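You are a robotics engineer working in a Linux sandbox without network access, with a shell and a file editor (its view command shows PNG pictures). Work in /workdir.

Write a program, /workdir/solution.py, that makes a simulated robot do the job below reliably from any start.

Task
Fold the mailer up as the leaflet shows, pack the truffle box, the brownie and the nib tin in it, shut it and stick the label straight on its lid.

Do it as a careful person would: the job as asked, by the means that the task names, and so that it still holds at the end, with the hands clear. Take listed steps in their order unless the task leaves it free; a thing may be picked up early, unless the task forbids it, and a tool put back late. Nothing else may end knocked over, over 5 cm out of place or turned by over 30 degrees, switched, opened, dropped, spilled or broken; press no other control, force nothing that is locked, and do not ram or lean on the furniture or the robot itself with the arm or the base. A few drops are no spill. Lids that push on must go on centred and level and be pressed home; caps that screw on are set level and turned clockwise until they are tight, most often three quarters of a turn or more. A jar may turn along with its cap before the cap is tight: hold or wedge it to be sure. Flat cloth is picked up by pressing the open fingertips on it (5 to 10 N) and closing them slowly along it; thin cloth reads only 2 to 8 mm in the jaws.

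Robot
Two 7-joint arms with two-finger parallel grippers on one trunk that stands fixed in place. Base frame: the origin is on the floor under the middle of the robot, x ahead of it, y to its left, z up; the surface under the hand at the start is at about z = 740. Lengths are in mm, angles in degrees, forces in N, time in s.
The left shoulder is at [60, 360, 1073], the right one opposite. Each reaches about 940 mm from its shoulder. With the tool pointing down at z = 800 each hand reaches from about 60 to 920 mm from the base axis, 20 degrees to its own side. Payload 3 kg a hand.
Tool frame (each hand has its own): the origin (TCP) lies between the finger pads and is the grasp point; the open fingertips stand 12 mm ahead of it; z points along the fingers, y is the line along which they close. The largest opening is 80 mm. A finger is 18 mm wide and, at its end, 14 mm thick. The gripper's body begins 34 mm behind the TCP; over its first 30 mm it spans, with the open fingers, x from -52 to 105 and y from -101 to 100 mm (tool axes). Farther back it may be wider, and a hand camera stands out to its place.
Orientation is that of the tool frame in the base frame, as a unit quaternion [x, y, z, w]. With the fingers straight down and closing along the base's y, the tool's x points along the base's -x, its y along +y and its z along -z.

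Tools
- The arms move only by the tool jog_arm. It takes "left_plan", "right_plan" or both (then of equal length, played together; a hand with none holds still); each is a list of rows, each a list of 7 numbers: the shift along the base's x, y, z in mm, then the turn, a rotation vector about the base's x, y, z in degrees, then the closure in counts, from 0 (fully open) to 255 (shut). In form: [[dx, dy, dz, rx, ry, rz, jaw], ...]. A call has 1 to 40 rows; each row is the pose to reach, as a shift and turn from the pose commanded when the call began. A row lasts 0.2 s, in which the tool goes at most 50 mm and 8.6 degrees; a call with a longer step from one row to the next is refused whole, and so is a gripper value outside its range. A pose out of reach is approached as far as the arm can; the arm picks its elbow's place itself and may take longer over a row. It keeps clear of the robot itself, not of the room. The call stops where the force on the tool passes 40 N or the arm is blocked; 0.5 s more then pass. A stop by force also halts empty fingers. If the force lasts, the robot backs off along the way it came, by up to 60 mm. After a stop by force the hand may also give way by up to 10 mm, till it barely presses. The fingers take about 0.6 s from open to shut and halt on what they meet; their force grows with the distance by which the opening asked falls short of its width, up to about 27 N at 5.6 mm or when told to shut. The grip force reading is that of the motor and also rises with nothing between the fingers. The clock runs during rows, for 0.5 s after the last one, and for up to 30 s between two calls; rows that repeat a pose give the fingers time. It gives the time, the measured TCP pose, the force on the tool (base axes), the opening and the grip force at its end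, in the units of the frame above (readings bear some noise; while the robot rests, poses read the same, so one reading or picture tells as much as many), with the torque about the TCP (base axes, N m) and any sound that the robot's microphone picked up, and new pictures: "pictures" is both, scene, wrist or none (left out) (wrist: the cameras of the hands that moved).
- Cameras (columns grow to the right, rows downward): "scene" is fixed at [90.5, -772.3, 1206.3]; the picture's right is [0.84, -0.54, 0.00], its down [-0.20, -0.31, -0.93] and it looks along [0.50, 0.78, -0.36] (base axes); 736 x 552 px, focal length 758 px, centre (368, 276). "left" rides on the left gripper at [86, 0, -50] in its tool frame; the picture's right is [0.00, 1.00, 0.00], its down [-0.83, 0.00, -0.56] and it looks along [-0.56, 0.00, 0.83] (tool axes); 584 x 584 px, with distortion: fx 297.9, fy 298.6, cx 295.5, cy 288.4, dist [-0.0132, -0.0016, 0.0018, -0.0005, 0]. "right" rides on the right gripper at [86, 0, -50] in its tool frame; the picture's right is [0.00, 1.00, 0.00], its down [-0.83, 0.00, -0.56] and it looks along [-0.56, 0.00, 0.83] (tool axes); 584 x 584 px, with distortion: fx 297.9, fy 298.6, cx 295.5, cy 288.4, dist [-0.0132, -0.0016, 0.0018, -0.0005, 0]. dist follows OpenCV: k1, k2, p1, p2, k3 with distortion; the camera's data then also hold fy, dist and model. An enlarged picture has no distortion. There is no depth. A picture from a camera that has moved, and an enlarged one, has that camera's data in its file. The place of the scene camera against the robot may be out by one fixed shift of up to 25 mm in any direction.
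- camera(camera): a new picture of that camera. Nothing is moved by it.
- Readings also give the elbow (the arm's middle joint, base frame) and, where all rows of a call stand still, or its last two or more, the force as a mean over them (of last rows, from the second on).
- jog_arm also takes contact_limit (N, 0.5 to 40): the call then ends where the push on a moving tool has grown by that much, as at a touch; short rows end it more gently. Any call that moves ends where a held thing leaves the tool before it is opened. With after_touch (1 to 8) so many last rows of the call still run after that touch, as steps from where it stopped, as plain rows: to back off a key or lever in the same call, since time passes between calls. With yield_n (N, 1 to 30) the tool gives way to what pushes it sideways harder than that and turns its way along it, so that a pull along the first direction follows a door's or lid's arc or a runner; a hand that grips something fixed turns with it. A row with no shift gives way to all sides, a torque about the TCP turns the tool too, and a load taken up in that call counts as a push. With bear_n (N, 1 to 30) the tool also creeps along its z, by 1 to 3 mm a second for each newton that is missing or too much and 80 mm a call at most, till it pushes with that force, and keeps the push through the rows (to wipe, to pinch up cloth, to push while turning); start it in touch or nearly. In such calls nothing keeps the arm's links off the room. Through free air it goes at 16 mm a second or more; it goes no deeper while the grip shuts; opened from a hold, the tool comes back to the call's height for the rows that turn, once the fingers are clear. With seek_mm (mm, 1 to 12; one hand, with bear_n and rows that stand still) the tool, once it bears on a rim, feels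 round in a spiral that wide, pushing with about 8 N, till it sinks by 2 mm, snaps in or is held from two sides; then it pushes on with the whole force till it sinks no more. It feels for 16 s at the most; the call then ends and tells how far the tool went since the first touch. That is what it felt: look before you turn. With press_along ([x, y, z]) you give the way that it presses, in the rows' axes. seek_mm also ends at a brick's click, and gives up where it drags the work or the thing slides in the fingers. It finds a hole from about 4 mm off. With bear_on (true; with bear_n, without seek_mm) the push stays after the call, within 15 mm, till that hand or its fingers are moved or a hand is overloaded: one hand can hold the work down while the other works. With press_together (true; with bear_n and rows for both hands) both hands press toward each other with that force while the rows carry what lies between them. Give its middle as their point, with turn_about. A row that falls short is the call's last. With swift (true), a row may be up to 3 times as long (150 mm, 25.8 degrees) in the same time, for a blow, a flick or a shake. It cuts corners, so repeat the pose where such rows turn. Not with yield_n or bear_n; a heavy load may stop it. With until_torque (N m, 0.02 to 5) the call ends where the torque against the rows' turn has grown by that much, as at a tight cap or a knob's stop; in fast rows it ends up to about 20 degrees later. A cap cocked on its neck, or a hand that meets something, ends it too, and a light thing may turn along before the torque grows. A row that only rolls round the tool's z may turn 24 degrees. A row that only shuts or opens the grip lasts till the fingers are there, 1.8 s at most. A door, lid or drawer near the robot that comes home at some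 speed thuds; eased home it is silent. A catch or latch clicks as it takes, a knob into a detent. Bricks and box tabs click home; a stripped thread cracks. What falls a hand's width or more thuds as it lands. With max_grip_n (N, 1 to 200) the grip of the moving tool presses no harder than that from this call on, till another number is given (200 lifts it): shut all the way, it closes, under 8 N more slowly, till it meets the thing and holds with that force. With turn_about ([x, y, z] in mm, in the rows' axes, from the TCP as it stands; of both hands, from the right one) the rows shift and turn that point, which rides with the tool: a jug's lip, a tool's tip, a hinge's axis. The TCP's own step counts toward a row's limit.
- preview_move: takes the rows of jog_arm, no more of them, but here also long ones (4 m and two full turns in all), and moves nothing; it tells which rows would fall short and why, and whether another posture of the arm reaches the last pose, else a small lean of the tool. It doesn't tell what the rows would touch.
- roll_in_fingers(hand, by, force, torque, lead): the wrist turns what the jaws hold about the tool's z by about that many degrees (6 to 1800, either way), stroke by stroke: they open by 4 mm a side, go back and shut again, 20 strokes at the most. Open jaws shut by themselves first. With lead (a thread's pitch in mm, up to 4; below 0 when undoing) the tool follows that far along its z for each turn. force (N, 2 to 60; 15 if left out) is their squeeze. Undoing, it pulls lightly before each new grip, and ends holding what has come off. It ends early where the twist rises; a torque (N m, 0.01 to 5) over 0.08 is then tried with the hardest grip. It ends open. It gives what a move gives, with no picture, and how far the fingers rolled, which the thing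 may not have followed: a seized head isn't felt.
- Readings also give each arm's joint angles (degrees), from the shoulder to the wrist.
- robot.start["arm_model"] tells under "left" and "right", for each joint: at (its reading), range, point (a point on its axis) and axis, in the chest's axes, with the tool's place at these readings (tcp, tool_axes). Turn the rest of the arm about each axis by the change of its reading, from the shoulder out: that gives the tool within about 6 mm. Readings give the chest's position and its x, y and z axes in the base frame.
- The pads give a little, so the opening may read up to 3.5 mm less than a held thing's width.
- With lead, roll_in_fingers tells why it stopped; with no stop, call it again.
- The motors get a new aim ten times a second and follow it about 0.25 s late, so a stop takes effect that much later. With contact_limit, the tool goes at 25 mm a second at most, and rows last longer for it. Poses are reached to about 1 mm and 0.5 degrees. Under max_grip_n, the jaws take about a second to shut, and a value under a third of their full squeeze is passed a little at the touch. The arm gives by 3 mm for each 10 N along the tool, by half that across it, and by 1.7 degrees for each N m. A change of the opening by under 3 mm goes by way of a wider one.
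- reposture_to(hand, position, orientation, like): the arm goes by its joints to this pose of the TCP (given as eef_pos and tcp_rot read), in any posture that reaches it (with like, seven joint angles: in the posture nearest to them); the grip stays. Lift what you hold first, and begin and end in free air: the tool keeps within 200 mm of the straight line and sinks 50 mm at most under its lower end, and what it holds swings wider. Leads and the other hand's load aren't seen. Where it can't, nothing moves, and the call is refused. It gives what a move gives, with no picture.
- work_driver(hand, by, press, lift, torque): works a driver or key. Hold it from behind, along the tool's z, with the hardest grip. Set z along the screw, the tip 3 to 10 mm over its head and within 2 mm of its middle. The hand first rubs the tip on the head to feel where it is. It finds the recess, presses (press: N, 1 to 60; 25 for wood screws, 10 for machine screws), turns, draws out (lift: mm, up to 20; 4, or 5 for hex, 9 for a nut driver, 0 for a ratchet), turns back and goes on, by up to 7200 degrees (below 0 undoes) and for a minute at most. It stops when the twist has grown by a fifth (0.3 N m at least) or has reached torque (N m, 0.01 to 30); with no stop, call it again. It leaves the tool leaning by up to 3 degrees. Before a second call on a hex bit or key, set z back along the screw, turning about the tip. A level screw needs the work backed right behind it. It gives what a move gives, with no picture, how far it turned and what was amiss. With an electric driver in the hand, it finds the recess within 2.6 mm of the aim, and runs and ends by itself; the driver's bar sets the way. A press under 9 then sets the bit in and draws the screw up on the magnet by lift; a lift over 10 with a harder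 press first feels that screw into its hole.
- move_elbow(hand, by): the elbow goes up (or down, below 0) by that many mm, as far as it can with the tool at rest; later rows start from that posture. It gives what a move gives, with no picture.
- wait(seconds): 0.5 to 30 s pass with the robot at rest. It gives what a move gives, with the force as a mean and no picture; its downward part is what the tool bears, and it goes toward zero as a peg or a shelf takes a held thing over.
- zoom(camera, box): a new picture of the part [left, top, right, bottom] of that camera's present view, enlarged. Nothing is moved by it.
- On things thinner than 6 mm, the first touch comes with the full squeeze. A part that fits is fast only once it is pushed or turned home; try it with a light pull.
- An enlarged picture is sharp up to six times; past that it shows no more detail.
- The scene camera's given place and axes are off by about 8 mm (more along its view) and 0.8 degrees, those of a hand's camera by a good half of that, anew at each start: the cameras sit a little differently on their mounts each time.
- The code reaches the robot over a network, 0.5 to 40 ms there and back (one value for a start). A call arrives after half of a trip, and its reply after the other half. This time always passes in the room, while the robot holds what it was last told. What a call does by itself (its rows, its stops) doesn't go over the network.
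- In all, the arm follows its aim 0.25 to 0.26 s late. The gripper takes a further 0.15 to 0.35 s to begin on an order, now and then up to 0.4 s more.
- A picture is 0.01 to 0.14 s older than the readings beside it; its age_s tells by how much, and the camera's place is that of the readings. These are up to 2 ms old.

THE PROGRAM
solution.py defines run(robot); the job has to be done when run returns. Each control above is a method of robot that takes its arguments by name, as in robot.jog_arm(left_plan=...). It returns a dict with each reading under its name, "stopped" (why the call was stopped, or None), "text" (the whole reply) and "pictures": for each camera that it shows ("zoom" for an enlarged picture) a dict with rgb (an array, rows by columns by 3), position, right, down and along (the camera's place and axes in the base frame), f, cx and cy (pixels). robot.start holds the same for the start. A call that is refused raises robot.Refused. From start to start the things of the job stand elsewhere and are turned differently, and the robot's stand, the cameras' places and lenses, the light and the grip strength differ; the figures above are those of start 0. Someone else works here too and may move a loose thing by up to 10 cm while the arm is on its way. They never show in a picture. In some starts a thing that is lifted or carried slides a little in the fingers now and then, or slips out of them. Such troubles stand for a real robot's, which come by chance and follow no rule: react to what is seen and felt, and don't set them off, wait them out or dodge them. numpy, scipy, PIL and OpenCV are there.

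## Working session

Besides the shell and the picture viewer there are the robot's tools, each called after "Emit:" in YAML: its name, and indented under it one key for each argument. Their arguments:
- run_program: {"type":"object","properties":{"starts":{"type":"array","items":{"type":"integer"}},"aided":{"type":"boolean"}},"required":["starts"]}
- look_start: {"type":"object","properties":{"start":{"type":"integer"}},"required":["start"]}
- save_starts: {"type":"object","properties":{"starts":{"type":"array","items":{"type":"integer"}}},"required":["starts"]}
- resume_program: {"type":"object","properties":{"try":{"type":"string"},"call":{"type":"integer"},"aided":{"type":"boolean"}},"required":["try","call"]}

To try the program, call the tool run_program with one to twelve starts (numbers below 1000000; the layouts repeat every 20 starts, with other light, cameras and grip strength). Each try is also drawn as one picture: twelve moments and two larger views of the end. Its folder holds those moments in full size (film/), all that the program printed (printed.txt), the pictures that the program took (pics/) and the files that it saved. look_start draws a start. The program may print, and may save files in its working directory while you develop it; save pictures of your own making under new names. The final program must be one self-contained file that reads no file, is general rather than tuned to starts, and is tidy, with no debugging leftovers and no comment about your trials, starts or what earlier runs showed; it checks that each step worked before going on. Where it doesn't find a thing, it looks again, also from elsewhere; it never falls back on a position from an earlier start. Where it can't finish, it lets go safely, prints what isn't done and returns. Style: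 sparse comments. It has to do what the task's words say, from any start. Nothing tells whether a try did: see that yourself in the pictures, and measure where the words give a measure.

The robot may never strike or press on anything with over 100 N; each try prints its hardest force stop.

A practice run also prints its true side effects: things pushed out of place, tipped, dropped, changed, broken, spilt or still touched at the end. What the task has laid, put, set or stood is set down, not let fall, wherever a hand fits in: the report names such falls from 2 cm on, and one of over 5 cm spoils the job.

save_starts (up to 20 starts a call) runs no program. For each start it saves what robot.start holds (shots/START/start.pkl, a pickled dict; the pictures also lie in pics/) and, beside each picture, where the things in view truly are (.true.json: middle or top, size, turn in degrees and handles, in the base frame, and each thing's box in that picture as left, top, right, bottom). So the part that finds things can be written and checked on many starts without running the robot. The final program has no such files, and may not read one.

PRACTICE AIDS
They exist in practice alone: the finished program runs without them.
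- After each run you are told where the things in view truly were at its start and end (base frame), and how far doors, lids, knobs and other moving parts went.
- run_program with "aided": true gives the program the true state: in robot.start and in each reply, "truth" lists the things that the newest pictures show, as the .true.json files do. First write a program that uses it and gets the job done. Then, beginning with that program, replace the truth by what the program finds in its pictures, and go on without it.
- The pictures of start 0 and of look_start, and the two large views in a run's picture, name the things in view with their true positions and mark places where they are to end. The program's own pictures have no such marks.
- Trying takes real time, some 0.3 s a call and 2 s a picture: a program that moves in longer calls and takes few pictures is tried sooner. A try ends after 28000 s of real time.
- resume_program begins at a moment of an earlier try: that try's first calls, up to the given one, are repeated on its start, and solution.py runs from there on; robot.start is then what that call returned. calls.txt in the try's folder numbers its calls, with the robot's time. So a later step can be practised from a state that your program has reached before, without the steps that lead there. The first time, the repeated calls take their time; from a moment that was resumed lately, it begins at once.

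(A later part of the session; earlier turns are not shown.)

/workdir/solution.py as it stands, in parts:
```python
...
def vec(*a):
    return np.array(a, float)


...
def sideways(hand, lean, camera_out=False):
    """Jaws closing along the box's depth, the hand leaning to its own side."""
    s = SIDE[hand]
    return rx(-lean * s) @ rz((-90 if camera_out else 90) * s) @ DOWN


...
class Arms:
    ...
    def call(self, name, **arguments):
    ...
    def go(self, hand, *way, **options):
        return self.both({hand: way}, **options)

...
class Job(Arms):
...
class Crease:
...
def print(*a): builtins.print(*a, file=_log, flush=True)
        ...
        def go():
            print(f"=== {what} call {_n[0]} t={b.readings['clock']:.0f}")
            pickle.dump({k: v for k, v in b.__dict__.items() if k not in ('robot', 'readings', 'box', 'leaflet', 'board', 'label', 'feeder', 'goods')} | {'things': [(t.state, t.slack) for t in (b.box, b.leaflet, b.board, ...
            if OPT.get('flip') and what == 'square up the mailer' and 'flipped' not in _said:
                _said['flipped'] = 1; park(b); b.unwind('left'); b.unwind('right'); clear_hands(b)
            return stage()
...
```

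Emit:
run_program:
  starts: [201,214,210,207]
  aided: true

```text
start 201: the program ran to its end; ended at 961 s after 595 calls; force stops 2, the hardest at 40 N; side effects: none; picture: runs/057_start201/film.png
truly, at the start (base frame, mm): mailer middle [353.0, 95.0, 741.0], turned -98.0 degrees; truffle box middle [574.0, 489.0, 770.0], turned -54.0 degrees; mailer inside top [357.0, 95.0, 743.0], turned -98.0 degrees; brownie middle [623.0, 421.0, 761.0], turned -51.0 degrees; nib tin middle [672.0, 354.0, 763.0], turned 36.0 degrees; label middle [501.0, -352.0, 815.0], turned -70.0 degrees; small beech board middle [623.0, 421.0, 746.0], turned 36.0 degrees; mailer left inner wall middle [380.0, 290.0, 741.0], turned to 0.0 degrees (shut 90.0, open 0.0); mailer left wall top middle [375.0, 257.0, 741.0], turned to 0.0 degrees (shut 90.0, open 0.0); mailer right back ear middle [422.0, -35.0, 741.0], turned to 0.0 degrees (shut 90.0, open 0.0); mailer left back ear middle [454.0, 202.0, 741.0], turned to 0.0 degrees (shut 90.0, open 0.0); mailer right outer wall middle [336.0, -33.0, 741.0], turned to -0.0 degrees (shut 90.0, open 0.0); mailer right wall top middle [332.0, -66.0, 741.0], turned to 0.0 degrees (shut 90.0, open 0.0); mailer right inner wall middle [327.0, -99.0, 741.0], turned to 0.0 degrees (shut 90.0, open 0.0); mailer right lid wing middle [510.0, -37.0, 741.0], turned to 0.0 degrees (shut 90.0, open 0.0); mailer left lid wing middle [540.0, 180.0, 741.0], turned to 0.0 degrees (shut 90.0, open 0.0)
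truly, at the end (base frame, mm): label middle [501.0, -352.0, 815.0], turned -70.0 degrees; mailer right wall top middle [426.0, 17.0, 803.0], turned to 89.7 degrees (shut 90.0, open 0.0); mailer left wall top middle [447.0, 206.0, 803.0], turned to 89.7 degrees (shut 90.0, open 0.0); mailer right outer wall middle [426.0, 13.0, 772.0], turned to 89.5 degrees (shut 90.0, open 0.0); mailer right lid wing middle [428.0, 28.0, 778.0], turned to 97.5 degrees (shut 90.0, open 0.0); mailer right inner wall middle [427.0, 20.0, 773.0], turned to 89.6 degrees (shut 90.0, open 0.0); mailer left outer wall middle [447.0, 209.0, 772.0], turned to 89.6 degrees (shut 90.0, open 0.0); mailer left lid wing middle [446.0, 196.0, 778.0], turned to 93.6 degrees (shut 90.0, open 0.0); mailer left inner wall middle [446.0, 202.0, 773.0], turned to 89.6 degrees (shut 90.0, open 0.0); small beech board middle [623.0, 421.0, 746.0], turned 36.0 degrees; mailer lid middle [437.0, 111.0, 800.0], turned to 91.1 degrees (shut 90.0, open 0.0); mailer back wall middle [492.0, 105.0, 772.0], turned to 91.2 degrees (shut 90.0, open 0.0); label feeder middle [541.0, -337.0, 777.0], turned -70.0 degrees; mailer front wall middle [380.0, 117.0, 772.0], turned to 88.8 degrees (shut 90.0, open 0.0); mailer leaflet middle [821.0, -24.0, 873.0], turned -81.0 degrees
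truly, parts that move: mailer left inner wall turns from 90 (shut) to 0 (open) degrees: 0 at the start, 0 to 109.2 on the way, 89.6 at the end; mailer left wall top turns from 90 (shut) to 0 (open) degrees: 0 at the start, -0.4 to 98.2 on the way, 89.7 at the end; mailer right back ear turns from 90 (shut) to 0 (open) degrees: 0 at the start, -44 to 172 on the way, 89.5 at the end; mailer left back ear turns from 90 (shut) to 0 (open) degrees: 0 at the start, -44 to 172 on the way, 90 at the end; mailer right outer wall turns from 90 (shut) to 0 (open) degrees: -0 at the start, -0 to 90.5 on the way, 89.5 at the end; mailer right wall top turns from 90 (shut) to 0 (open) degrees: 0 at the start, 0 to 97.3 on the way, 89.7 at the end; mailer right inner wall turns from 90 (shut) to 0 (open) degrees: 0 at the start, 0 to 109.7 on the way, 89.6 at the end; mailer right lid wing turns from 90 (shut) to 0 (open) degrees: 0 at the start, -4.3 to 172 on the way, 97.5 at the end

start 214: the program ran to its end; ended at 704 s after 434 calls; force stops 6, the hardest at 40 N; side effects: none; picture: runs/057_start214/film.png
truly, at the start (base frame, mm): mailer middle [408.0, 3.0, 741.0], turned -82.0 degrees; truffle box middle [521.0, 346.0, 770.0], turned 168.0 degrees; mailer inside top [412.0, 4.0, 743.0], turned -82.0 degrees; brownie middle [437.0, 363.0, 761.0], turned 171.0 degrees; nib tin middle [357.0, 381.0, 763.0], turned -102.0 degrees; label middle [514.0, -374.0, 815.0], turned -67.0 degrees; mailer leaflet middle [798.0, -7.0, 873.0], turned -88.0 degrees; mailer right lid wing middle [595.0, -80.0, 741.0], turned to 0.0 degrees (shut 90.0, open 0.0); mailer right back ear middle [510.0, -103.0, 741.0], turned to 0.0 degrees (shut 90.0,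 open 0.0); small beech board middle [437.0, 363.0, 746.0], turned -102.0 degrees; label feeder middle [554.0, -357.0, 777.0], turned -67.0 degrees; mailer lid middle [578.0, 28.0, 741.0], turned to -0.0 degrees (shut 90.0, open 0.0); mailer tuck flap middle [659.0, 40.0, 741.0], turned to -0.0 degrees (shut 90.0, open 0.0); mailer right wall top middle [431.0, -158.0, 741.0], turned to 0.0 degrees (shut 90.0, open 0.0); mailer right inner wall middle [436.0, -191.0, 741.0], turned to 0.0 degrees (shut 90.0, open 0.0); mailer back wall middle [494.0, 16.0, 741.0], turned to -0.0 degrees (shut 90.0, open 0.0)
truly, at the end (base frame, mm): mailer middle [474.0, -2.0, 741.0], turned -96.0 degrees; truffle box middle [488.0, 51.0, 761.0], turned -96.0 degrees; mailer inside top [478.0, -3.0, 743.0], turned -96.0 degrees; brownie middle [471.0, 2.0, 752.0], turned -96.0 degrees; nib tin middle [475.0, -47.0, 754.0], turned -107.0 degrees; label middle [514.0, -374.0, 815.0], turned -67.0 degrees; mailer right lid wing middle [526.0, -118.0, 858.0], turned to 1.2 degrees (shut 90.0, open 0.0); mailer left lid wing middle [548.0, 100.0, 858.0], turned to 1.3 degrees (shut 90.0, open 0.0); mailer tuck flap middle [542.0, -9.0, 939.0], turned to -0.1 degrees (shut 90.0, open 0.0); mailer right wall top middle [465.0, -97.0, 803.0], turned to 89.5 degrees (shut 90.0, open 0.0); mailer left wall top middle [483.0, 92.0, 803.0], turned to 89.2 degrees (shut 90.0, open 0.0); mailer lid middle [537.0, -9.0, 857.0], turned to 0.7 degrees (shut 90.0, open 0.0); mailer right back ear middle [498.0, -100.0, 772.0], turned to 89.5 degrees (shut 90.0, open 0.0); mailer right outer wall middle [464.0, -101.0, 772.0], turned to 89.5 degrees (shut 90.0, open 0.0); mailer left back ear middle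 [517.0, 89.0, 772.0], turned to 89.5 degrees (shut 90.0, open 0.0); mailer right inner wall middle [465.0, -93.0, 773.0], turned to 89.9 degrees (shut 90.0, open 0.0)
truly, parts that move: mailer right lid wing turns from 90 (shut) to 0 (open) degrees: 0 at the start, -0.3 to 10.2 on the way, 1.2 at the end; mailer right back ear turns from 90 (shut) to 0 (open) degrees: 0 at the start, -33.7 to 172 on the way, 89.5 at the end; mailer lid turns from 90 (shut) to 0 (open) degrees: -0 at the start, -1.3 to 13.9 on the way, 0.7 at the end; mailer tuck flap turns from 90 (shut) to 0 (open) degrees: -0 at the start, -0.1 to -0 on the way, -0.1 at the end; mailer right wall top turns from 90 (shut) to 0 (open) degrees: 0 at the start, 0 to 97.4 on the way, 89.5 at the end; mailer right inner wall turns from 90 (shut) to 0 (open) degrees: 0 at the start, 0 to 109.3 on the way, 89.9 at the end; mailer back wall turns from 90 (shut) to 0 (open) degrees: -0 at the start, -0 to 149.7 on the way, 86.1 at the end; mailer left back ear turns from 90 (shut) to 0 (open) degrees: 0 at the start, -33.7 to 172 on the way, 89.5 at the end

start 210: the program ran to its end; ended at 820 s after 500 calls; force stops 3, the hardest at 40 N; side effects: none; picture: runs/057_start210/film.png
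truly, at the start (base frame, mm): mailer middle [388.0, 14.0, 741.0], turned -59.0 degrees; truffle box middle [573.0, 371.0, 770.0], turned 144.0 degrees; mailer inside top [391.0, 16.0, 743.0], turned -59.0 degrees; brownie middle [504.0, 420.0, 761.0], turned 147.0 degrees; nib tin middle [437.0, 468.0, 763.0], turned -126.0 degrees; label middle [520.0, -303.0, 815.0], turned -58.0 degrees; small beech board middle [504.0, 420.0, 746.0], turned -126.0 degrees; mailer right back ear middle [523.0, -44.0, 741.0], turned to 0.0 degrees (shut 90.0, open 0.0); mailer right outer wall middle [455.0, -97.0, 741.0], turned to -0.0 degrees (shut 90.0, open 0.0); mailer left lid wing middle [479.0, 197.0, 741.0], turned to 0.0 degrees (shut 90.0, open 0.0); mailer right wall top middle [472.0, -126.0, 741.0], turned to 0.0 degrees (shut 90.0, open 0.0); mailer right inner wall middle [490.0, -154.0, 741.0], turned to 0.0 degrees (shut 90.0, open 0.0); mailer back wall middle [462.0, 59.0, 741.0], turned to -0.0 degrees (shut 90.0, open 0.0); mailer right lid wing middle [593.0, 10.0, 741.0], turned to 0.0 degrees (shut 90.0, open 0.0); mailer left back ear middle [399.0, 161.0, 741.0], turned to 0.0 degrees (shut 90.0, open 0.0); mailer right front ear middle [377.0, -133.0, 741.0], turned to -0.0 degrees (shut 90.0, open 0.0)
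truly, at the end (base frame, mm): mailer middle [448.0, 170.0, 741.0], turned -96.0 degrees; label middle [444.0, 148.0, 802.0], turned -96.0 degrees; mailer left wall top middle [457.0, 264.0, 803.0], turned to 88.4 degrees (shut 90.0, open 0.0); mailer right wall top middle [438.0, 75.0, 803.0], turned to 88.9 degrees (shut 90.0, open 0.0); small beech board middle [504.0, 420.0, 746.0], turned -126.0 degrees; mailer right outer wall middle [438.0, 72.0, 772.0], turned to 89.6 degrees (shut 90.0, open 0.0); mailer left outer wall middle [458.0, 268.0, 772.0], turned to 89.5 degrees (shut 90.0, open 0.0); mailer right inner wall middle [439.0, 79.0, 773.0], turned to 90.4 degrees (shut 90.0, open 0.0); mailer right front ear middle [406.0, 78.0, 771.0], turned to 89.7 degrees (shut 90.0, open 0.0); mailer left front ear middle [425.0, 268.0, 771.0], turned to 89.6 degrees (shut 90.0, open 0.0); mailer right lid wing middle [440.0, 84.0, 778.0], turned to 93.2 degrees (shut 90.0, open 0.0); mailer left lid wing middle [457.0, 255.0, 778.0], turned to 93.5 degrees (shut 90.0, open 0.0); mailer left inner wall middle [457.0, 261.0, 773.0], turned to 91.0 degrees (shut 90.0, open 0.0); label feeder middle [556.0, -280.0, 777.0], turned -58.0 degrees; mailer lid middle [448.0, 170.0, 800.0], turned to 91.3 degrees (shut 90.0, open 0.0); mailer front wall middle [390.0, 175.0, 772.0], turned to 88.1 degrees (shut 90.0, open 0.0)
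truly, parts that move: mailer right back ear turns from 90 (shut) to 0 (open) degrees: 0 at the start, -30.5 to 172 on the way, 89.6 at the end; mailer right outer wall turns from 90 (shut) to 0 (open) degrees: -0 at the start, -0 to 90.5 on the way, 89.6 at the end; mailer left lid wing turns from 90 (shut) to 0 (open) degrees: 0 at the start, 0 to 172 on the way, 93.5 at the end; mailer right wall top turns from 90 (shut) to 0 (open) degrees: 0 at the start, 0 to 97.9 on the way, 88.9 at the end; mailer right inner wall turns from 90 (shut) to 0 (open) degrees: 0 at the start, 0 to 109.8 on the way, 90.4 at the end; mailer back wall turns from 90 (shut) to 0 (open) degrees: -0 at the start, -0 to 149 on the way, 91.1 at the end; mailer right lid wing turns from 90 (shut) to 0 (open) degrees: 0 at the start, -6 to 172 on the way, 93.2 at the end; mailer left back ear turns from 90 (shut) to 0 (open) degrees: 0 at the start, -30.5 to 172 on the way, 90 at the end

start 207: the program ran to its end; ended at 865 s after 519 calls; force stops 5, the hardest at 40 N; side effects: none; picture: runs/057_start207/film.png
truly, at the start (base frame, mm): mailer middle [568.0, -59.0, 741.0], turned -129.0 degrees; truffle box middle [595.0, 357.0, 770.0], turned -78.0 degrees; mailer inside top [572.0, -61.0, 743.0], turned -129.0 degrees; brownie middle [613.0, 274.0, 761.0], turned -75.0 degrees; nib tin middle [631.0, 194.0, 763.0], turned 12.0 degrees; label middle [602.0, -460.0, 815.0], turned -61.0 degrees; small beech board middle [613.0, 274.0, 746.0], turned 12.0 degrees; mailer right back ear middle [560.0, -206.0, 741.0], turned to 0.0 degrees (shut 90.0, open 0.0); mailer right lid wing middle [634.0, -253.0, 741.0], turned to 0.0 degrees (shut 90.0,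 open 0.0); mailer back wall middle [636.0, -114.0, 741.0], turned to -0.0 degrees (shut 90.0, open 0.0); mailer right outer wall middle [487.0, -159.0, 741.0], turned to -0.0 degrees (shut 90.0, open 0.0); mailer lid middle [702.0, -167.0, 741.0], turned to -0.0 degrees (shut 90.0, open 0.0); mailer right wall top middle [466.0, -185.0, 741.0], turned to 0.0 degrees (shut 90.0, open 0.0); mailer right inner wall middle [445.0, -211.0, 741.0], turned to 0.0 degrees (shut 90.0, open 0.0); label feeder middle [640.0, -439.0, 777.0], turned -61.0 degrees; mailer tuck flap middle [766.0, -219.0, 741.0], turned to -0.0 degrees (shut 90.0, open 0.0)
truly, at the end (base frame, mm): mailer middle [480.0, 13.0, 741.0], turned -91.0 degrees; label middle [480.0, -8.0, 802.0], turned -89.0 degrees; mailer left wall top middle [482.0, 108.0, 803.0], turned to 88.9 degrees (shut 90.0, open 0.0); mailer right wall top middle [478.0, -82.0, 803.0], turned to 88.3 degrees (shut 90.0, open 0.0); mailer right outer wall middle [478.0, -85.0, 772.0], turned to 89.5 degrees (shut 90.0, open 0.0); mailer right front ear middle [446.0, -81.0, 771.0], turned to 89.5 degrees (shut 90.0, open 0.0); mailer right inner wall middle [478.0, -78.0, 773.0], turned to 91.0 degrees (shut 90.0, open 0.0); mailer left outer wall middle [482.0, 112.0, 772.0], turned to 89.5 degrees (shut 90.0, open 0.0); mailer right lid wing middle [479.0, -73.0, 778.0], turned to 93.5 degrees (shut 90.0, open 0.0); mailer left front ear middle [449.0, 109.0, 771.0], turned to 89.5 degrees (shut 90.0, open 0.0); mailer left lid wing middle [482.0, 99.0, 778.0], turned to 93.6 degrees (shut 90.0, open 0.0); mailer left inner wall middle [482.0, 104.0, 773.0], turned to 90.4 degrees (shut 90.0, open 0.0); small beech board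 middle [613.0, 274.0, 746.0], turned 12.0 degrees; label feeder middle [640.0, -439.0, 777.0], turned -61.0 degrees; mailer lid middle [480.0, 13.0, 800.0], turned to 91.3 degrees (shut 90.0, open 0.0); mailer front wall middle [423.0, 14.0, 772.0], turned to 88.2 degrees (shut 90.0, open 0.0)
truly, parts that move: mailer right back ear turns from 90 (shut) to 0 (open) degrees: 0 at the start, -31.8 to 172 on the way, 89.5 at the end; mailer right lid wing turns from 90 (shut) to 0 (open) degrees: 0 at the start, -7.2 to 172 on the way, 93.5 at the end; mailer back wall turns from 90 (shut) to 0 (open) degrees: -0 at the start, -0 to 149.3 on the way, 91.2 at the end; mailer right outer wall turns from 90 (shut) to 0 (open) degrees: -0 at the start, -0 to 90.5 on the way, 89.5 at the end; mailer lid turns from 90 (shut) to 0 (open) degrees: -0 at the start, -3.8 to 91.3 on the way, 91.3 at the end; mailer right wall top turns from 90 (shut) to 0 (open) degrees: 0 at the start, -0.1 to 98.3 on the way, 88.3 at the end; mailer right inner wall turns from 90 (shut) to 0 (open) degrees: 0 at the start, 0 to 111 on the way, 91 at the end; mailer tuck flap turns from 90 (shut) to 0 (open) degrees: -0 at the start, -0.2 to 113.8 on the way, 88.3 at the end
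```

```bash
cd /workdir; ./S 057 200 22
```

```text
## runs/057_start201
 elbow right [ 30 -9 -11] [-135 10 155 144 75 44 58] [ 94 -371 1399] tcp [-0.2 0.1 -0.4] 5.5s !!WOUND
 elbow right [-135 10 155] [-135 10 155 144 75 44 58] [ 94 -371 1399] tcp [0.1 0. 0. ] 0.8s !!WOUND
 elbow right [-135 10 155] [-135 10 155 144 75 44 58] [ 94 -371 1399] tcp [0. 0. 0.] 0.8s !!WOUND
 elbow right [-135 11 155] [-135 11 155 144 75 44 59] [ 94 -377 1397] tcp [ 0.1 -0.1 0. ] 0.8s !!WOUND
318] set_down+3 l w=29.6 r tin[671 352 763 124 0] !!STOP row 4 (left hand): the held thing left the tool
TROUBLE pack the nib tin: the nib tin slipped out of the fingers
360] take_hold+10 lF=[-2 0 4] w=49.6 !!STOP row 4 (left hand): F40
TROUBLE shut the mailer: row 4 (left hand): F40
378] take_hold+10 l w=52.6 !!STOP row 4 (left hand): F40
TROUBLE shut the mailer: row 4 (left hand): F40
TROUBLE shut the mailer: the lid does not stay shut
TROUBLE shut the mailer: the lid does not stay shut
TROUBLE shut the mailer: the lid does not stay shut
TROUBLE shut the mailer: the lid does not stay shut
END t=961 bro[ 1 5 12]0 tru[-10 55 21]4 nib[ -1 -43 14]-55 lab[ 112 -454 75]26 Lid=91 Tuc=88 lInn=90 rInn=90
## runs/057_start207
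 !!ELBOW [ 157 446 1371] 551.5
16] unwind+2 reposture_to !!LEAN the left forearm leant on something, up to 31 N !!STOP stopped (left hand): the arm was blocked
 elbow right [ -4 -16 3] [ 154 18 -156 150 77 60 55] [ 49 -314 1395] tcp [ 0. -0.4 -0.1] 5.5s !!WOUND
 !!ELBOW [ 157 446 1371] 551.5
17] unwind+2 reposture_to !!LEAN the left forearm leant on something, up to 14 N
 !!ELBOW [ 157 446 1371] 551.5
18] clear_hands+8 l !!LEAN the left forearm leant on something, up to 6 N
 elbow left [ 99 -19 -86] [ 137 -1 -134 106 46 81 40] [ 148 360 1385] tcp [0. 0.1 0. ] 2.4s !!WOUND
19] clear_hands+8 move_elbow !!LEAN the left forearm leant on something, up to 5 N
 elbow left [ 137 -1 -134] [ 137 -1 -134 106 46 81 40] [ 148 360 1385] tcp [0. 0. 0.] 0.9s !!WOUND
 elbow right [ 154 18 -156] [ 154 18 -156 150 77 60 55] [ 49 -319 1397] tcp [0. 0. 0.] 0.8s !!WOUND
 elbow right [ 154 18 -156] [ 154 18 -156 150 77 60 55] [ 50 -319 1396] tcp [0. 0. 0.] 0.9s !!WOUND
 elbow left [ 142 -32 -127] [ 159 -25 -147 102 42 73 60] [ 262 393 1329] tcp [-0.8 -0.9 0. ] 1.2s !!WOUND
 elbow right [ 154 18 -156] [ 154 18 -156 151 79 60 54] [ 50 -316 1393] tcp [0. 0.1 0. ] 0.9s !!WOUND
322] take_hold+10 lF=[-1 1 4] w=52.6 !!STOP row 4 (left hand): F40
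TROUBLE shut the mailer: row 4 (left hand): F40
340] take_hold+10 lF=[0 0 2] w=49.7 !!STOP row 4 (left hand): F40
TROUBLE shut the mailer: row 4 (left hand): F40
358] take_hold+10 l w=52.5 box[473 4 761 -6 0] !!STOP row 4 (left hand): F40
TROUBLE shut the mailer: row 4 (left hand): F40
376] take_hold+10 l w=52.5 maile[467 -50 741 -6 0] !!STOP row 4 (left hand): F40
TROUBLE shut the mailer: row 4 (left hand): F40
## runs/057_start210
 elbow right [ 16 15 -15] [-154 -15 155 111 57 85 47] [ 218 -324 1356] tcp [ 0.2 -0.1 0. ] 5.5s !!WOUND
 elbow right [-154 -15 155] [-154 -15 155 111 57 85 47] [ 218 -324 1356] tcp [0. 0. 0.] 0.8s !!WOUND
 elbow right [-154 -15 155] [-154 -15 155 111 57 85 47] [ 218 -324 1356] tcp [0. 0. 0.] 0.8s !!WOUND
 elbow right [-154 -16 155] [-154 -16 155 111 57 86 48] [ 214 -323 1355] tcp [-0.1 0.1 0. ] 0.9s !!WOUND
324] take_hold+10 l w=49.3 !!STOP row 4 (left hand): F40
TROUBLE shut the mailer: row 4 (left hand): F40
342] take_hold+10 lF=[-2 1 2] w=49.0 !!STOP row 4 (left hand): F40
TROUBLE shut the mailer: row 4 (left hand): F40
360] take_hold+10 l w=49.2 brown[477 1 752 174 0] !!STOP row 4 (left hand): F40
TROUBLE shut the mailer: row 4 (left hand): F40
TROUBLE shut the mailer: the tuck flap does not stay bent
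END t=820 bro[-1 6 12]0 tru[ 2 55 21]-1 nib[ 0 -45 14]-35 lab[ -2 -22 62]0 Lid=91 Tuc=88 lInn=91 rInn=90
## runs/057_start214
 elbow right [127 9 -90] [ 150 1 -114 156 50 20 -100] [ 118 -304 1390] tcp [-0.5 -0.2 0.4] 1.4s !!WOUND
 elbow right [ 150 1 -114] [ 150 1 -114 156 50 20 -100] [ 118 -304 1390] tcp [0. 0. 0.] 0.8s !!WOUND
 elbow right [ 150 1 -114] [ 150 1 -114 156 50 20 -100] [ 118 -304 1390] tcp [0. 0. 0.] 0.8s !!WOUND
 elbow right [ 148 38 -121] [ 158 30 -131 155 53 51 -101] [ -24 -262 1374] tcp [ 0.2 -0.2 -0.3] 1.0s !!WOUND
 elbow right [ 104 11 -114] [ 104 11 -114 136 65 79 46] [ 126 -312 1391] tcp [0. 0.1 0. ] 0.8s !!WOUND
340] take_hold+10 l w=52.3 !!STOP row 4 (left hand): F40
TROUBLE shut the mailer: row 4 (left hand): F40
358] take_hold+10 l w=49.5 maile[471 -2 741 -5 0] !!STOP row 4 (left hand): F40
TROUBLE shut the mailer: row 4 (left hand): F40
376] take_hold+10 lF=[0 1 3] w=49.8 !!STOP row 4 (left hand): F40
TROUBLE shut the mailer: row 4 (left hand): F40
394] take_hold+10 lF=[-1 1 4] w=49.2 !!STOP row 4 (left hand): F40
TROUBLE shut the mailer: row 4 (left hand): F40
410] take_hold+10 lF=[-2 1 4] w=49.4 maile[474 -2 741 -5 0] brown[471 3 752 -6 0] !!STOP row 4 (left hand): F40
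TROUBLE shut the mailer: row 4 (left hand): F40
424] take_hold+10 lF=[-1 0 4] w=50.4 !!STOP row 4 (left hand): F40
TROUBLE shut the mailer: row 4 (left hand): F40
END t=704 bro[-3 4 12]0 tru[ 8 54 21]0 nib[ 6 -45 14]-11 lab[ 79 -366 75]29 Lid=1 Tuc=-0 lInn=90 rInn=90
```

```bash
cd /workdir; ./L 057_start201 '=== shut' 'END' 190 | grep -v elbow | tail -48
```

```text
447] close_lid+19 (l[0 0 21]) r Lid=50 Tuc=92
448] close_lid+19 (l[-1 1 20]) rF=[-2 2 3] Tuc=106
449] close_lid+19 (l[-1 0 19]) rF=[-3 0 3] Lid=53 Tuc=115
450] close_lid+19 (l[0 1 20]) rF=[0 0 5]
451] close_lid+19 (l[-1 -1 20]) rF=[0 -1 8] Lid=61 Tuc=112
452] close_lid+20 (l[0 0 21]) rF=[1 -1 3] Lid=80 Tuc=99 tin[430 67 754 119 0]
453] close_lid+21 (l[0 0 20]) rF=[1 1 2] Lid=86 Tuc=93
455] close_lid+22 (l[0 0 19]) rF=[-1 -3 10] Lid=91 Tuc=88
456] close_lid+23 wait (l[-1 1 20]) (r[-2 -2 9])
 shut+25 0.67/472 [434. 111. -6.] err[-0.8 0.1 -0.1] Lid=76/91
TROUBLE shut the mailer: the lid does not stay shut
 clear_hands+14 0.95/690 [435. 110. -6.] err[-0.3 -0.9 -0.2] Lid=85/91
=== shut the mailer call 471 t=754
 shut+5 0.88/607 [435. 111. -6.] err[-0.1 -0.2 -0.1] Lid=85/91
477] hold_rim+5 lF=[-2 0 10]
478] hold_rim+5 lF=[-4 0 20]
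 shut+14 0.94/252 [434. 110. -6.] err[-0.6 -0.9 -0.1] Lid=85/91
492] close_lid+22 (l[0 0 20]) rF=[-2 0 5]
493] close_lid+22 (l[1 1 19]) rF=[-4 -2 10]
494] close_lid+23 wait (l[0 0 19]) (r[-4 -2 10])
 shut+25 0.65/458 [435. 111. -6.] err[-1.1 0.3 -0.1] Lid=68/91
TROUBLE shut the mailer: the lid does not stay shut
 clear_hands+14 0.87/752 [436. 110. -6.] err[-0.4 -0.9 -0.1] Bac=86/91 Lid=81/91
=== shut the mailer call 509 t=821
 shut+5 0.86/612 [435. 111. -6.] err[-1.2 -0.3 -0. ] Lid=85/91
515] hold_rim+5 lF=[-1 0 4]
516] hold_rim+5 lF=[-2 0 10]
517] hold_rim+5 lF=[-3 1 18]
 shut+14 0.96/245 [435. 110. -6.] err[-1.2 -0.9 -0.1] Lid=85/91
532] close_lid+22 (l[-2 0 21]) rF=[-1 -3 5]
533] close_lid+22 (l[-2 0 20]) rF=[-2 0 10]
534] close_lid+23 wait (l[-2 0 21]) (r[-2 -1 10])
 shut+25 0.66/461 [435. 112. -6.] err[-0.6 0.7 -0.1] Lid=71/91
TROUBLE shut the mailer: the lid does not stay shut
 clear_hands+14 0.88/753 [436. 110. -6.] err[-0.1 -0.5 -0.3] Bac=86/91 Lid=82/91
=== shut the mailer call 549 t=889
 shut+5 0.87/619 [435. 111. -6.] err[-0.6 0. -0.1] Lid=85/91
556] hold_rim+5 lF=[-2 0 11]
557] hold_rim+5 lF=[-4 1 21]
 shut+14 0.92/255 [435. 110. -6.] err[-0.6 -0.7 -0.2] Lid=85/91
578] close_lid+22 (l[0 1 17]) rF=[0 -1 6]
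579] close_lid+22 (l[-1 1 17]) rF=[-2 -4 9]
580] close_lid+23 wait (l[1 0 16]) (r[-2 -4 9])
 shut+25 0.65/465 [436. 112. -6.] err[-1.3 0.6 -0.1] Lid=66/91
TROUBLE shut the mailer: the lid does not stay shut
 clear_hands+14 0.93/687 [436. 110. -6.] err[-1.2 -0.6 -0.2] Lid=84/91
Not done: shut the mailer, stick the label on, press the label down.
END t=961 bro[ 1 5 12]0 tru[-10 55 21]4 nib[ -1 -43 14]-55 lab[ 112 -454 75]26 Lid=91 Tuc=88 lInn=90 rInn=90
```

```bash
cd /workdir; grep -B3 -m1 WOUND runs/057_start214/log.txt | cut -c1-160; grep -A1 ' elbow' runs/057_start214/log.txt | grep -v '^--' | paste - - | cut -c1-170 | sed -n 1,60p | awk '{gsub(/ +/," "); print}' | cut -c1-140 | head -50
```

```text
[170] seat_tabs+23 l (r[1 0 12])
[171] release+2 r
[172] release+3 r
   elbow right [127   9 -90] [ 150    1 -114  156   50   20 -100] [ 118 -304 1390] tcp [-0.5 -0.2  0.4] 1.4s !!WOUND
 elbow left [ 2 -13 0] [ 2 -13 0 147 69 59 55] [ 66 357 1398] tcp [-0.1 -0.1 -0.2] 0.9s 	[16] unwind+2 reposture_to
 elbow right [ 4 2 -3] [ 33 3 -32 128 59 73 50] [ 156 -348 1384] tcp [-0.1 0. 0.2] 5.1s 	[17] unwind+2 reposture_to
 elbow right [ 33 3 -32] [ 33 3 -32 128 59 73 50] [ 156 -348 1384] tcp [0. 0. 0.] 0.8s 	[21] clear_hands+8 move_elbow
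 elbow right [ 33 3 -32] [ 33 3 -32 128 59 73 50] [ 156 -348 1384] tcp [0. 0. 0.] 0.8s 	[23] clear_hands+9 move_elbow
 elbow right [ 33 3 -32] [ 33 3 -32 127 59 74 51] [ 158 -350 1384] tcp [0. 0. 0.] 0.8s 	[25] park+6 move_elbow
 elbow right [ 88 7 -23] [ 89 7 -23 155 9 18 59] [ 96 -242 1376] tcp [ 0.1 -0.1 -0.2] 0.8s 	[60] fold_front+6 move_elbow
 elbow right [ 62 -14 -48] [ 43 -11 -27 159 -10 30 28] [ 88 -379 1400] tcp [ 0.3 0.6 -0.3] 1.3s 	[64] fold_front+9 move_elbow
 elbow right [ 39 6 -25] [ 39 6 -25 139 45 32 78] [ 167 -319 1379] tcp [0. 0. 0.1] 0.8s 	[66] raise_lid+4 move_elbow
 elbow right [ 38 7 -25] [ 38 6 -25 139 45 32 78] [ 168 -316 1378] tcp [-0.2 0.2 0.1] 0.8s 	[87] raise_lid+26 move_elbow (l[-4 3 19])
 elbow right [ 37 6 -23] [ 37 6 -23 139 45 31 79] [ 169 -319 1380] tcp [-0.4 0.1 -0.1] 0.8s 	[102] raise_lid+26 move_elbow (l[-4 2 18])
 elbow right [ 28 9 -23] [ 28 9 -23 136 66 50 47] [ 188 -326 1374] tcp [0. 0. 0.] 0.9s 	[106] fold_back+6 move_elbow
 elbow right [ 35 -19 -24] [ 35 -19 -24 159 -12 38 26] [ 52 -409 1396] tcp [0. 0. 0.] 0.8s 	[121] fold_back+32 move_elbow (l[-3 4 17])
 elbow right [ 57 -8 -61] [ 57 -8 -61 157 68 52 34] [ 117 -407 1394] tcp [0. 0. 0.2] 0.9s 	[124] fold_back+38 move_elbow
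 elbow right [ 97 -8 -50] [ 97 -8 -50 165 39 7 -78] [ 125 -347 1394] tcp [-0.1 0. -0.1] 0.8s 	[128] take_hold+5 move_elbow
 elbow right [127 9 -90] [ 150 1 -114 156 50 20 -100] [ 118 -304 1390] tcp [-0.5 -0.2 0.4] 1.4s !!WOUND	[173] release+3 move_elbow
 elbow right [ 150 1 -114] [ 150 1 -114 156 50 20 -100] [ 118 -304 1390] tcp [0. 0. 0.] 0.8s !!WOUND	[178] clear_hands+8 move_elbow
 elbow right [ 150 1 -114] [ 150 1 -114 156 50 20 -100] [ 118 -304 1390] tcp [0. 0. 0.] 0.8s !!WOUND	[180] clear_hands+9 move_elbow
 elbow right [ 148 38 -121] [ 158 30 -131 155 53 51 -101] [ -24 -262 1374] tcp [ 0.2 -0.2 -0.3] 1.0s !!WOUND	[182] clear_hands+11 move_elbow
 elbow right [ 104 11 -114] [ 104 11 -114 136 65 79 46] [ 126 -312 1391] tcp [0. 0.1 0. ] 0.8s !!WOUND	[184] park+6 move_elbow
 elbow right [ 104 11 -114] [-70 -9 60 136 64 78 47] [ 122 -325 1393] tcp [-0.2 0. -0.5] 5.7s 	[185] unwind+2 reposture_to
 elbow right [-69 10 62] [-69 10 62 149 60 53 33] [ 159 -426 1378] tcp [ 0. 0.1 -0.1] 0.8s 	[189] take_hold+5 move_elbow
 elbow right [-70 10 62] [-70 10 62 149 61 53 33] [ 161 -424 1376] tcp [0. 0.1 0. ] 0.8s 	[194] take_hold+14 move_elbow
 elbow right [-41 25 69] [ -3 10 29 143 96 40 33] [ 190 -325 1368] tcp [-0.1 -0.1 -0.1] 1.6s 	[197] carry+6 move_elbow
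 elbow right [-1 18 32] [ 22 15 10 151 121 55 11] [ 206 -281 1356] tcp [-0.1 0.1 0.1] 1.3s 	[202] fold_ears+7 move_elbow (l[-2 -1 13])
 elbow left [ 20 -5 -21] [ 20 -5 -21 159 -3 25 -2] [ 115 370 1394] tcp [ 0.2 -0.4 -0.1] 0.9s 	[239] pick_up+3 move_elbow
 elbow right [ 28 0 -34] [ 28 0 -34 152 70 59 32] [ 138 -371 1389] tcp [0.1 0. 0. ] 0.8s 	[240] pick_up+3 move_elbow
 elbow left [ 32 -7 -35] [ 32 -7 -35 160 -9 26 -93] [ 109 387 1393] tcp [0. 0. 0.] 0.8s 	[242] pick_up+5 move_elbow
 elbow left [ 34 6 -32] [ 34 6 -32 159 14 15 -109] [ 177 336 1381] tcp [-0.3 0.3 -0.4] 0.8s 	[245] pick_up+5 move_elbow
 elbow left [ 80 26 -34] [ 73 24 -27 128 21 31 24] [ 150 184 1328] tcp [ 0.3 0.1 -0.2] 1.1s 	[253] set_down+3 move_elbow
 elbow right [ 28 -1 -34] [ 28 -1 -34 153 70 59 32] [ 136 -371 1390] tcp [0. 0. 0.] 0.8s 	[254] set_down+3 move_elbow
 elbow left [ 71 25 -26] [ 56 23 -12 126 9 31 31] [ 183 203 1330] tcp [ 0.1 -0.1 0.1] 1.1s 	[259] set_down+12 move_elbow
 elbow left [ 36 -2 -23] [ 36 -2 -23 156 -1 25 9] [ 127 349 1393] tcp [ 0. -0.2 -0.1] 0.9s 	[274] check_packed+22 move_elbow
 elbow left [ 30 6 -27] [ 30 6 -27 145 6 29 -7] [ 174 337 1377] tcp [ 0.2 -0.3 -0.4] 0.8s 	[276] pick_up+3 move_elbow
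 elbow right [ 28 -1 -34] [ 28 -1 -34 153 70 59 32] [ 135 -372 1390] tcp [0. 0. 0.] 0.8s 	[277] pick_up+3 move_elbow
 elbow left [ 23 13 -20] [ 23 13 -20 144 11 23 -108] [ 207 327 1361] tcp [ 0. -0.1 0.1] 0.9s 	[281] pick_up+5 move_elbow
 elbow left [ 69 16 -29] [ 69 16 -29 137 16 28 21] [ 154 227 1355] tcp [0. 0.1 0. ] 0.9s 	[289] set_down+3 move_elbow
 elbow right [ 28 -1 -34] [ 28 -1 -34 153 70 59 32] [ 135 -372 1390] tcp [0. 0. 0.1] 0.8s 	[290] set_down+3 move_elbow
 elbow left [ 74 22 -34] [ 63 20 -24 129 -2 39 37] [ 171 214 1341] tcp [0.1 0.1 0. ] 1.1s 	[295] set_down+12 move_elbow
 elbow left [ 62 22 -22] [ 62 23 -22 128 -1 37 37] [ 178 200 1335] tcp [-0.1 0.1 -0.3] 0.8s 	[299] set_down+25 move_elbow
 elbow left [ 42 -2 -29] [ 42 -2 -29 156 -2 25 10] [ 131 351 1393] tcp [ 0. -0.2 0. ] 0.8s 	[304] check_packed+22 move_elbow
 elbow left [ 31 -6 -37] [ 31 -6 -36 160 -8 25 -2] [ 113 386 1392] tcp [ 0.2 -0.4 0. ] 0.8s 	[306] pick_up+3 move_elbow
 elbow right [ 28 -1 -34] [ 28 -1 -34 153 70 59 32] [ 135 -372 1390] tcp [0. 0. 0.] 0.8s 	[307] pick_up+3 move_elbow
 elbow left [ 31 -14 -38] [ 31 -14 -38 162 -12 48 5] [ 69 413 1393] tcp [ 0. 0. -0.1] 0.9s 	[309] pick_up+5 move_elbow
 elbow left [ 35 0 -39] [ 35 0 -39 161 0 38 -4] [ 145 363 1386] tcp [ 0.1 0. -0.1] 0.8s 	[312] pick_up+5 move_elbow
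 elbow left [ 35 -2 -40] [ 35 -2 -40 165 -2 29 -2] [ 132 373 1392] tcp [0.1 0.1 0. ] 0.8s 	[319] pick_up+17 move_elbow
 elbow right [ 27 -1 -34] [ 27 -1 -34 153 70 59 32] [ 135 -372 1390] tcp [ 0.1 0.2 -0.1] 0.8s 	[321] set_down+3 move_elbow
 elbow left [ 66 21 -20] [ 65 21 -20 123 12 37 32] [ 163 197 1339] tcp [ 0. 0. -0.2] 0.8s 	[330] check_packed+5 move_elbow
 elbow left [ 49 -2 -37] [ 49 -2 -37 156 -3 25 11] [ 130 352 1394] tcp [ 0.2 -1. -0.2] 0.8s 	[334] check_packed+22 move_elbow
 elbow left [ 96 10 -58] [ 43 5 -5 148 45 22 -98] [ 142 289 1378] tcp [ 0. -0.2 0. ] 1.9s 	[336] take_hold+5 move_elbow
 elbow right [ 32 3 -28] [ 32 3 -28 151 81 56 30] [ 164 -340 1386] tcp [0. 0.2 0.1] 0.8s 	[337] take_hold+5 move_elbow
```

```bash
cd /workdir; ./mk final; cat >> solution.py <<'E'

def run(robot):
    b = Job(robot); h = 'right'
    b.go(h, (vec(450, -230, 930), sideways(h, 55)), rest=1)
    for k in range(8):
        q = b.readings[h + '_joint angles']; t = b.readings['clock']; want = (-60, 0)[k % 2]
        r = b.call('reposture_to', hand=h, position=list(b.readings[h + '_eef_pos']), orientation=list(b.readings[h + '_tcp_rot']), like=[q[0] + q[2] - want, q[1], want, *q[3:]])
        print(np.round(q), np.round(r[h + '_joint angles']), r[h + '_eef_pos'], round(r['clock'] - t, 1), r['clock'], r['stopped'])
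    print(r['text'])
E
python3 - <<'E'
import cv2,glob
import numpy as np
fs=sorted(glob.glob('/workdir/runs/057_start201/o4[5-6]*_mai.jpg')); print(fs)
cv2.imwrite('/tmp/a.png',np.hstack([cv2.imread(f) for f in fs[:2]]))
E
```

```text
['/workdir/runs/057_start201/o460_l_mai.jpg', '/workdir/runs/057_start201/o461_r_mai.jpg']
```

Emit:
run_program:
  starts: [19]
  aided: true

```text
start 19: the program ran to its end; ended at 22 s after 9 calls; force stops 0; side effects: none; picture: runs/058_start19/film.png
truly, at the start (base frame, mm): mailer middle [503.0, 12.0, 741.0], turned -96.0 degrees; truffle box middle [825.0, 437.0, 770.0], turned -135.0 degrees; mailer inside top [507.0, 11.0, 743.0], turned -96.0 degrees; brownie middle [765.0, 377.0, 761.0], turned -132.0 degrees; nib tin middle [706.0, 319.0, 763.0], turned -45.0 degrees; label middle [711.0, -360.0, 815.0], turned -76.0 degrees; mailer right outer wall middle [489.0, -116.0, 741.0], turned to -0.0 degrees (shut 90.0, open 0.0); mailer right wall top middle [485.0, -150.0, 741.0], turned to 0.0 degrees (shut 90.0, open 0.0); mailer right front ear middle [405.0, -98.0, 741.0], turned to -0.0 degrees (shut 90.0, open 0.0); mailer right back ear middle [575.0, -117.0, 741.0], turned to 0.0 degrees (shut 90.0, open 0.0); mailer right inner wall middle [481.0, -183.0, 741.0], turned to 0.0 degrees (shut 90.0, open 0.0); mailer front wall middle [417.0, 21.0, 741.0], turned to 0.0 degrees (shut 90.0, open 0.0); mailer back wall middle [590.0, 2.0, 741.0], turned to -0.0 degrees (shut 90.0, open 0.0); mailer left inner wall middle [524.0, 207.0, 741.0], turned to 0.0 degrees (shut 90.0, open 0.0); mailer left wall top middle [521.0, 174.0, 741.0], turned to 0.0 degrees (shut 90.0, open 0.0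); mailer right lid wing middle [663.0, -116.0, 741.0], turned to 0.0 degrees (shut 90.0, open 0.0)
truly, at the end (base frame, mm): mailer middle [503.0, 12.0, 741.0], turned -96.0 degrees; truffle box middle [825.0, 437.0, 770.0], turned -135.0 degrees; mailer inside top [507.0, 11.0, 743.0], turned -96.0 degrees; brownie middle [765.0, 377.0, 761.0], turned -132.0 degrees; nib tin middle [706.0, 319.0, 763.0], turned -45.0 degrees; label middle [711.0, -360.0, 815.0], turned -76.0 degrees; mailer right inner wall middle [481.0, -183.0, 741.0], turned to 0.0 degrees (shut 90.0, open 0.0); mailer right wall top middle [485.0, -150.0, 741.0], turned to 0.0 degrees (shut 90.0, open 0.0); mailer right outer wall middle [489.0, -116.0, 741.0], turned to -0.0 degrees (shut 90.0, open 0.0); mailer right front ear middle [405.0, -98.0, 741.0], turned to -0.0 degrees (shut 90.0, open 0.0); mailer right back ear middle [575.0, -117.0, 741.0], turned to 0.0 degrees (shut 90.0, open 0.0); mailer right lid wing middle [663.0, -116.0, 741.0], turned to 0.0 degrees (shut 90.0, open 0.0); mailer left inner wall middle [524.0, 207.0, 741.0], turned to 0.0 degrees (shut 90.0, open 0.0); mailer front wall middle [417.0, 21.0, 741.0], turned to 0.0 degrees (shut 90.0, open 0.0); mailer left wall top middle [521.0, 174.0, 741.0], turned to 0.0 degrees (shut 90.0, open 0.0); mailer back wall middle [590.0, 2.0, 741.0], turned to -0.0 degrees (shut 90.0, open 0.0)
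truly, parts that move: mailer right outer wall turns from 90 (shut) to 0 (open) degrees: -0 at the start, -0 to -0 on the way, -0 at the end; mailer right wall top turns from 90 (shut) to 0 (open) degrees: 0 at the start, 0 to 0 on the way, 0 at the end; mailer right front ear turns from 90 (shut) to 0 (open) degrees: -0 at the start, -0 to -0 on the way, -0 at the end; mailer right back ear turns from 90 (shut) to 0 (open) degrees: 0 at the start, 0 to 0 on the way, 0 at the end; mailer right inner wall turns from 90 (shut) to 0 (open) degrees: 0 at the start, 0 to 0 on the way, 0 at the end; mailer front wall turns from 90 (shut) to 0 (open) degrees: 0 at the start, 0 to 0 on the way, 0 at the end; mailer back wall turns from 90 (shut) to 0 (open) degrees: -0 at the start, -0 to -0 on the way, -0 at the end; mailer left inner wall turns from 90 (shut) to 0 (open) degrees: 0 at the start, 0 to 0 on the way, 0 at the end
[ 19.  -3. -19. 152.  70.  60.  37.] [ 53.  -5. -53. 152.  68.  57.  38.] [450.1, -230.8, 929.8] 1.8 6.2 None
[ 53.  -5. -53. 152.  68.  57.  38.] [  8.  -3.  -8. 152.  70.  60.  37.] [450.6, -230.9, 929.9] 2.3 8.5 None
[  8.  -3.  -8. 152.  70.  60.  37.] [ 56.  -5. -56. 152.  68.  57.  38.] [450.7, -230.7, 930.2] 2.1 10.6 None
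[ 56.  -5. -56. 152.  68.  57.  38.] [ 11.  -3. -11. 151.  70.  60.  37.] [451.2, -230.6, 930.4] 2.3 12.9 None
[ 11.  -3. -11. 151.  70.  60.  37.] [ 57.  -5. -56. 152.  68.  57.  38.] [450.7, -230.1, 930.5] 2.0 14.9 None
[ 57.  -5. -56. 152.  68.  57.  38.] [  3.  -3.  -3. 151.  70.  60.  37.] [450.8, -230.7, 930.7] 2.3 17.2 None
[  3.  -3.  -3. 151.  70.  60.  37.] [ 56.  -5. -56. 152.  68.  57.  38.] [451.0, -230.6, 930.7] 2.3 19.5 None
[ 56.  -5. -56. 152.  68.  57.  38.] [  7.  -3.  -7. 151.  70.  60.  37.] [450.9, -230.2, 930.3] 2.3 21.8 None
clock: 21.8
left_eef_pos: [581.7, 305.3, 1027.5]
left_tcp_rot: [0.0, 1.0, 0.0, 0.0]
left_contact_force: [-0.2, 1.1, -0.4]
left_wrist_torque: [0.04, 0.0, 0.02]
left_grip_width: 79.8
left_grip_force: 0.0
left_joint angles: [3.6, -1.2, 2.4, 126.7, 0.1, 54.5, 6.0]
left_elbow: [135.1, 352.6, 1390.6]
right_eef_pos: [450.9, -230.2, 930.3]
right_tcp_rot: [0.629, 0.626, 0.326, -0.324]
right_contact_force: [-0.1, 0.1, 0.4]
right_wrist_torque: [0.02, 0.02, 0.0]
right_grip_width: 80.2
right_grip_force: 0.0
right_joint angles: [7.4, -2.7, -7.2, 151.4, 70.0, 59.9, 36.8]
right_elbow: [129.4, -363.3, 1393.3]
chest position: [0.1, 0.1, 1073.1]
chest axes: [[1.0, 0.0, 0.0], [0.0, 1.0, 0.0], [0.0, 0.0, 1.0]]
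```

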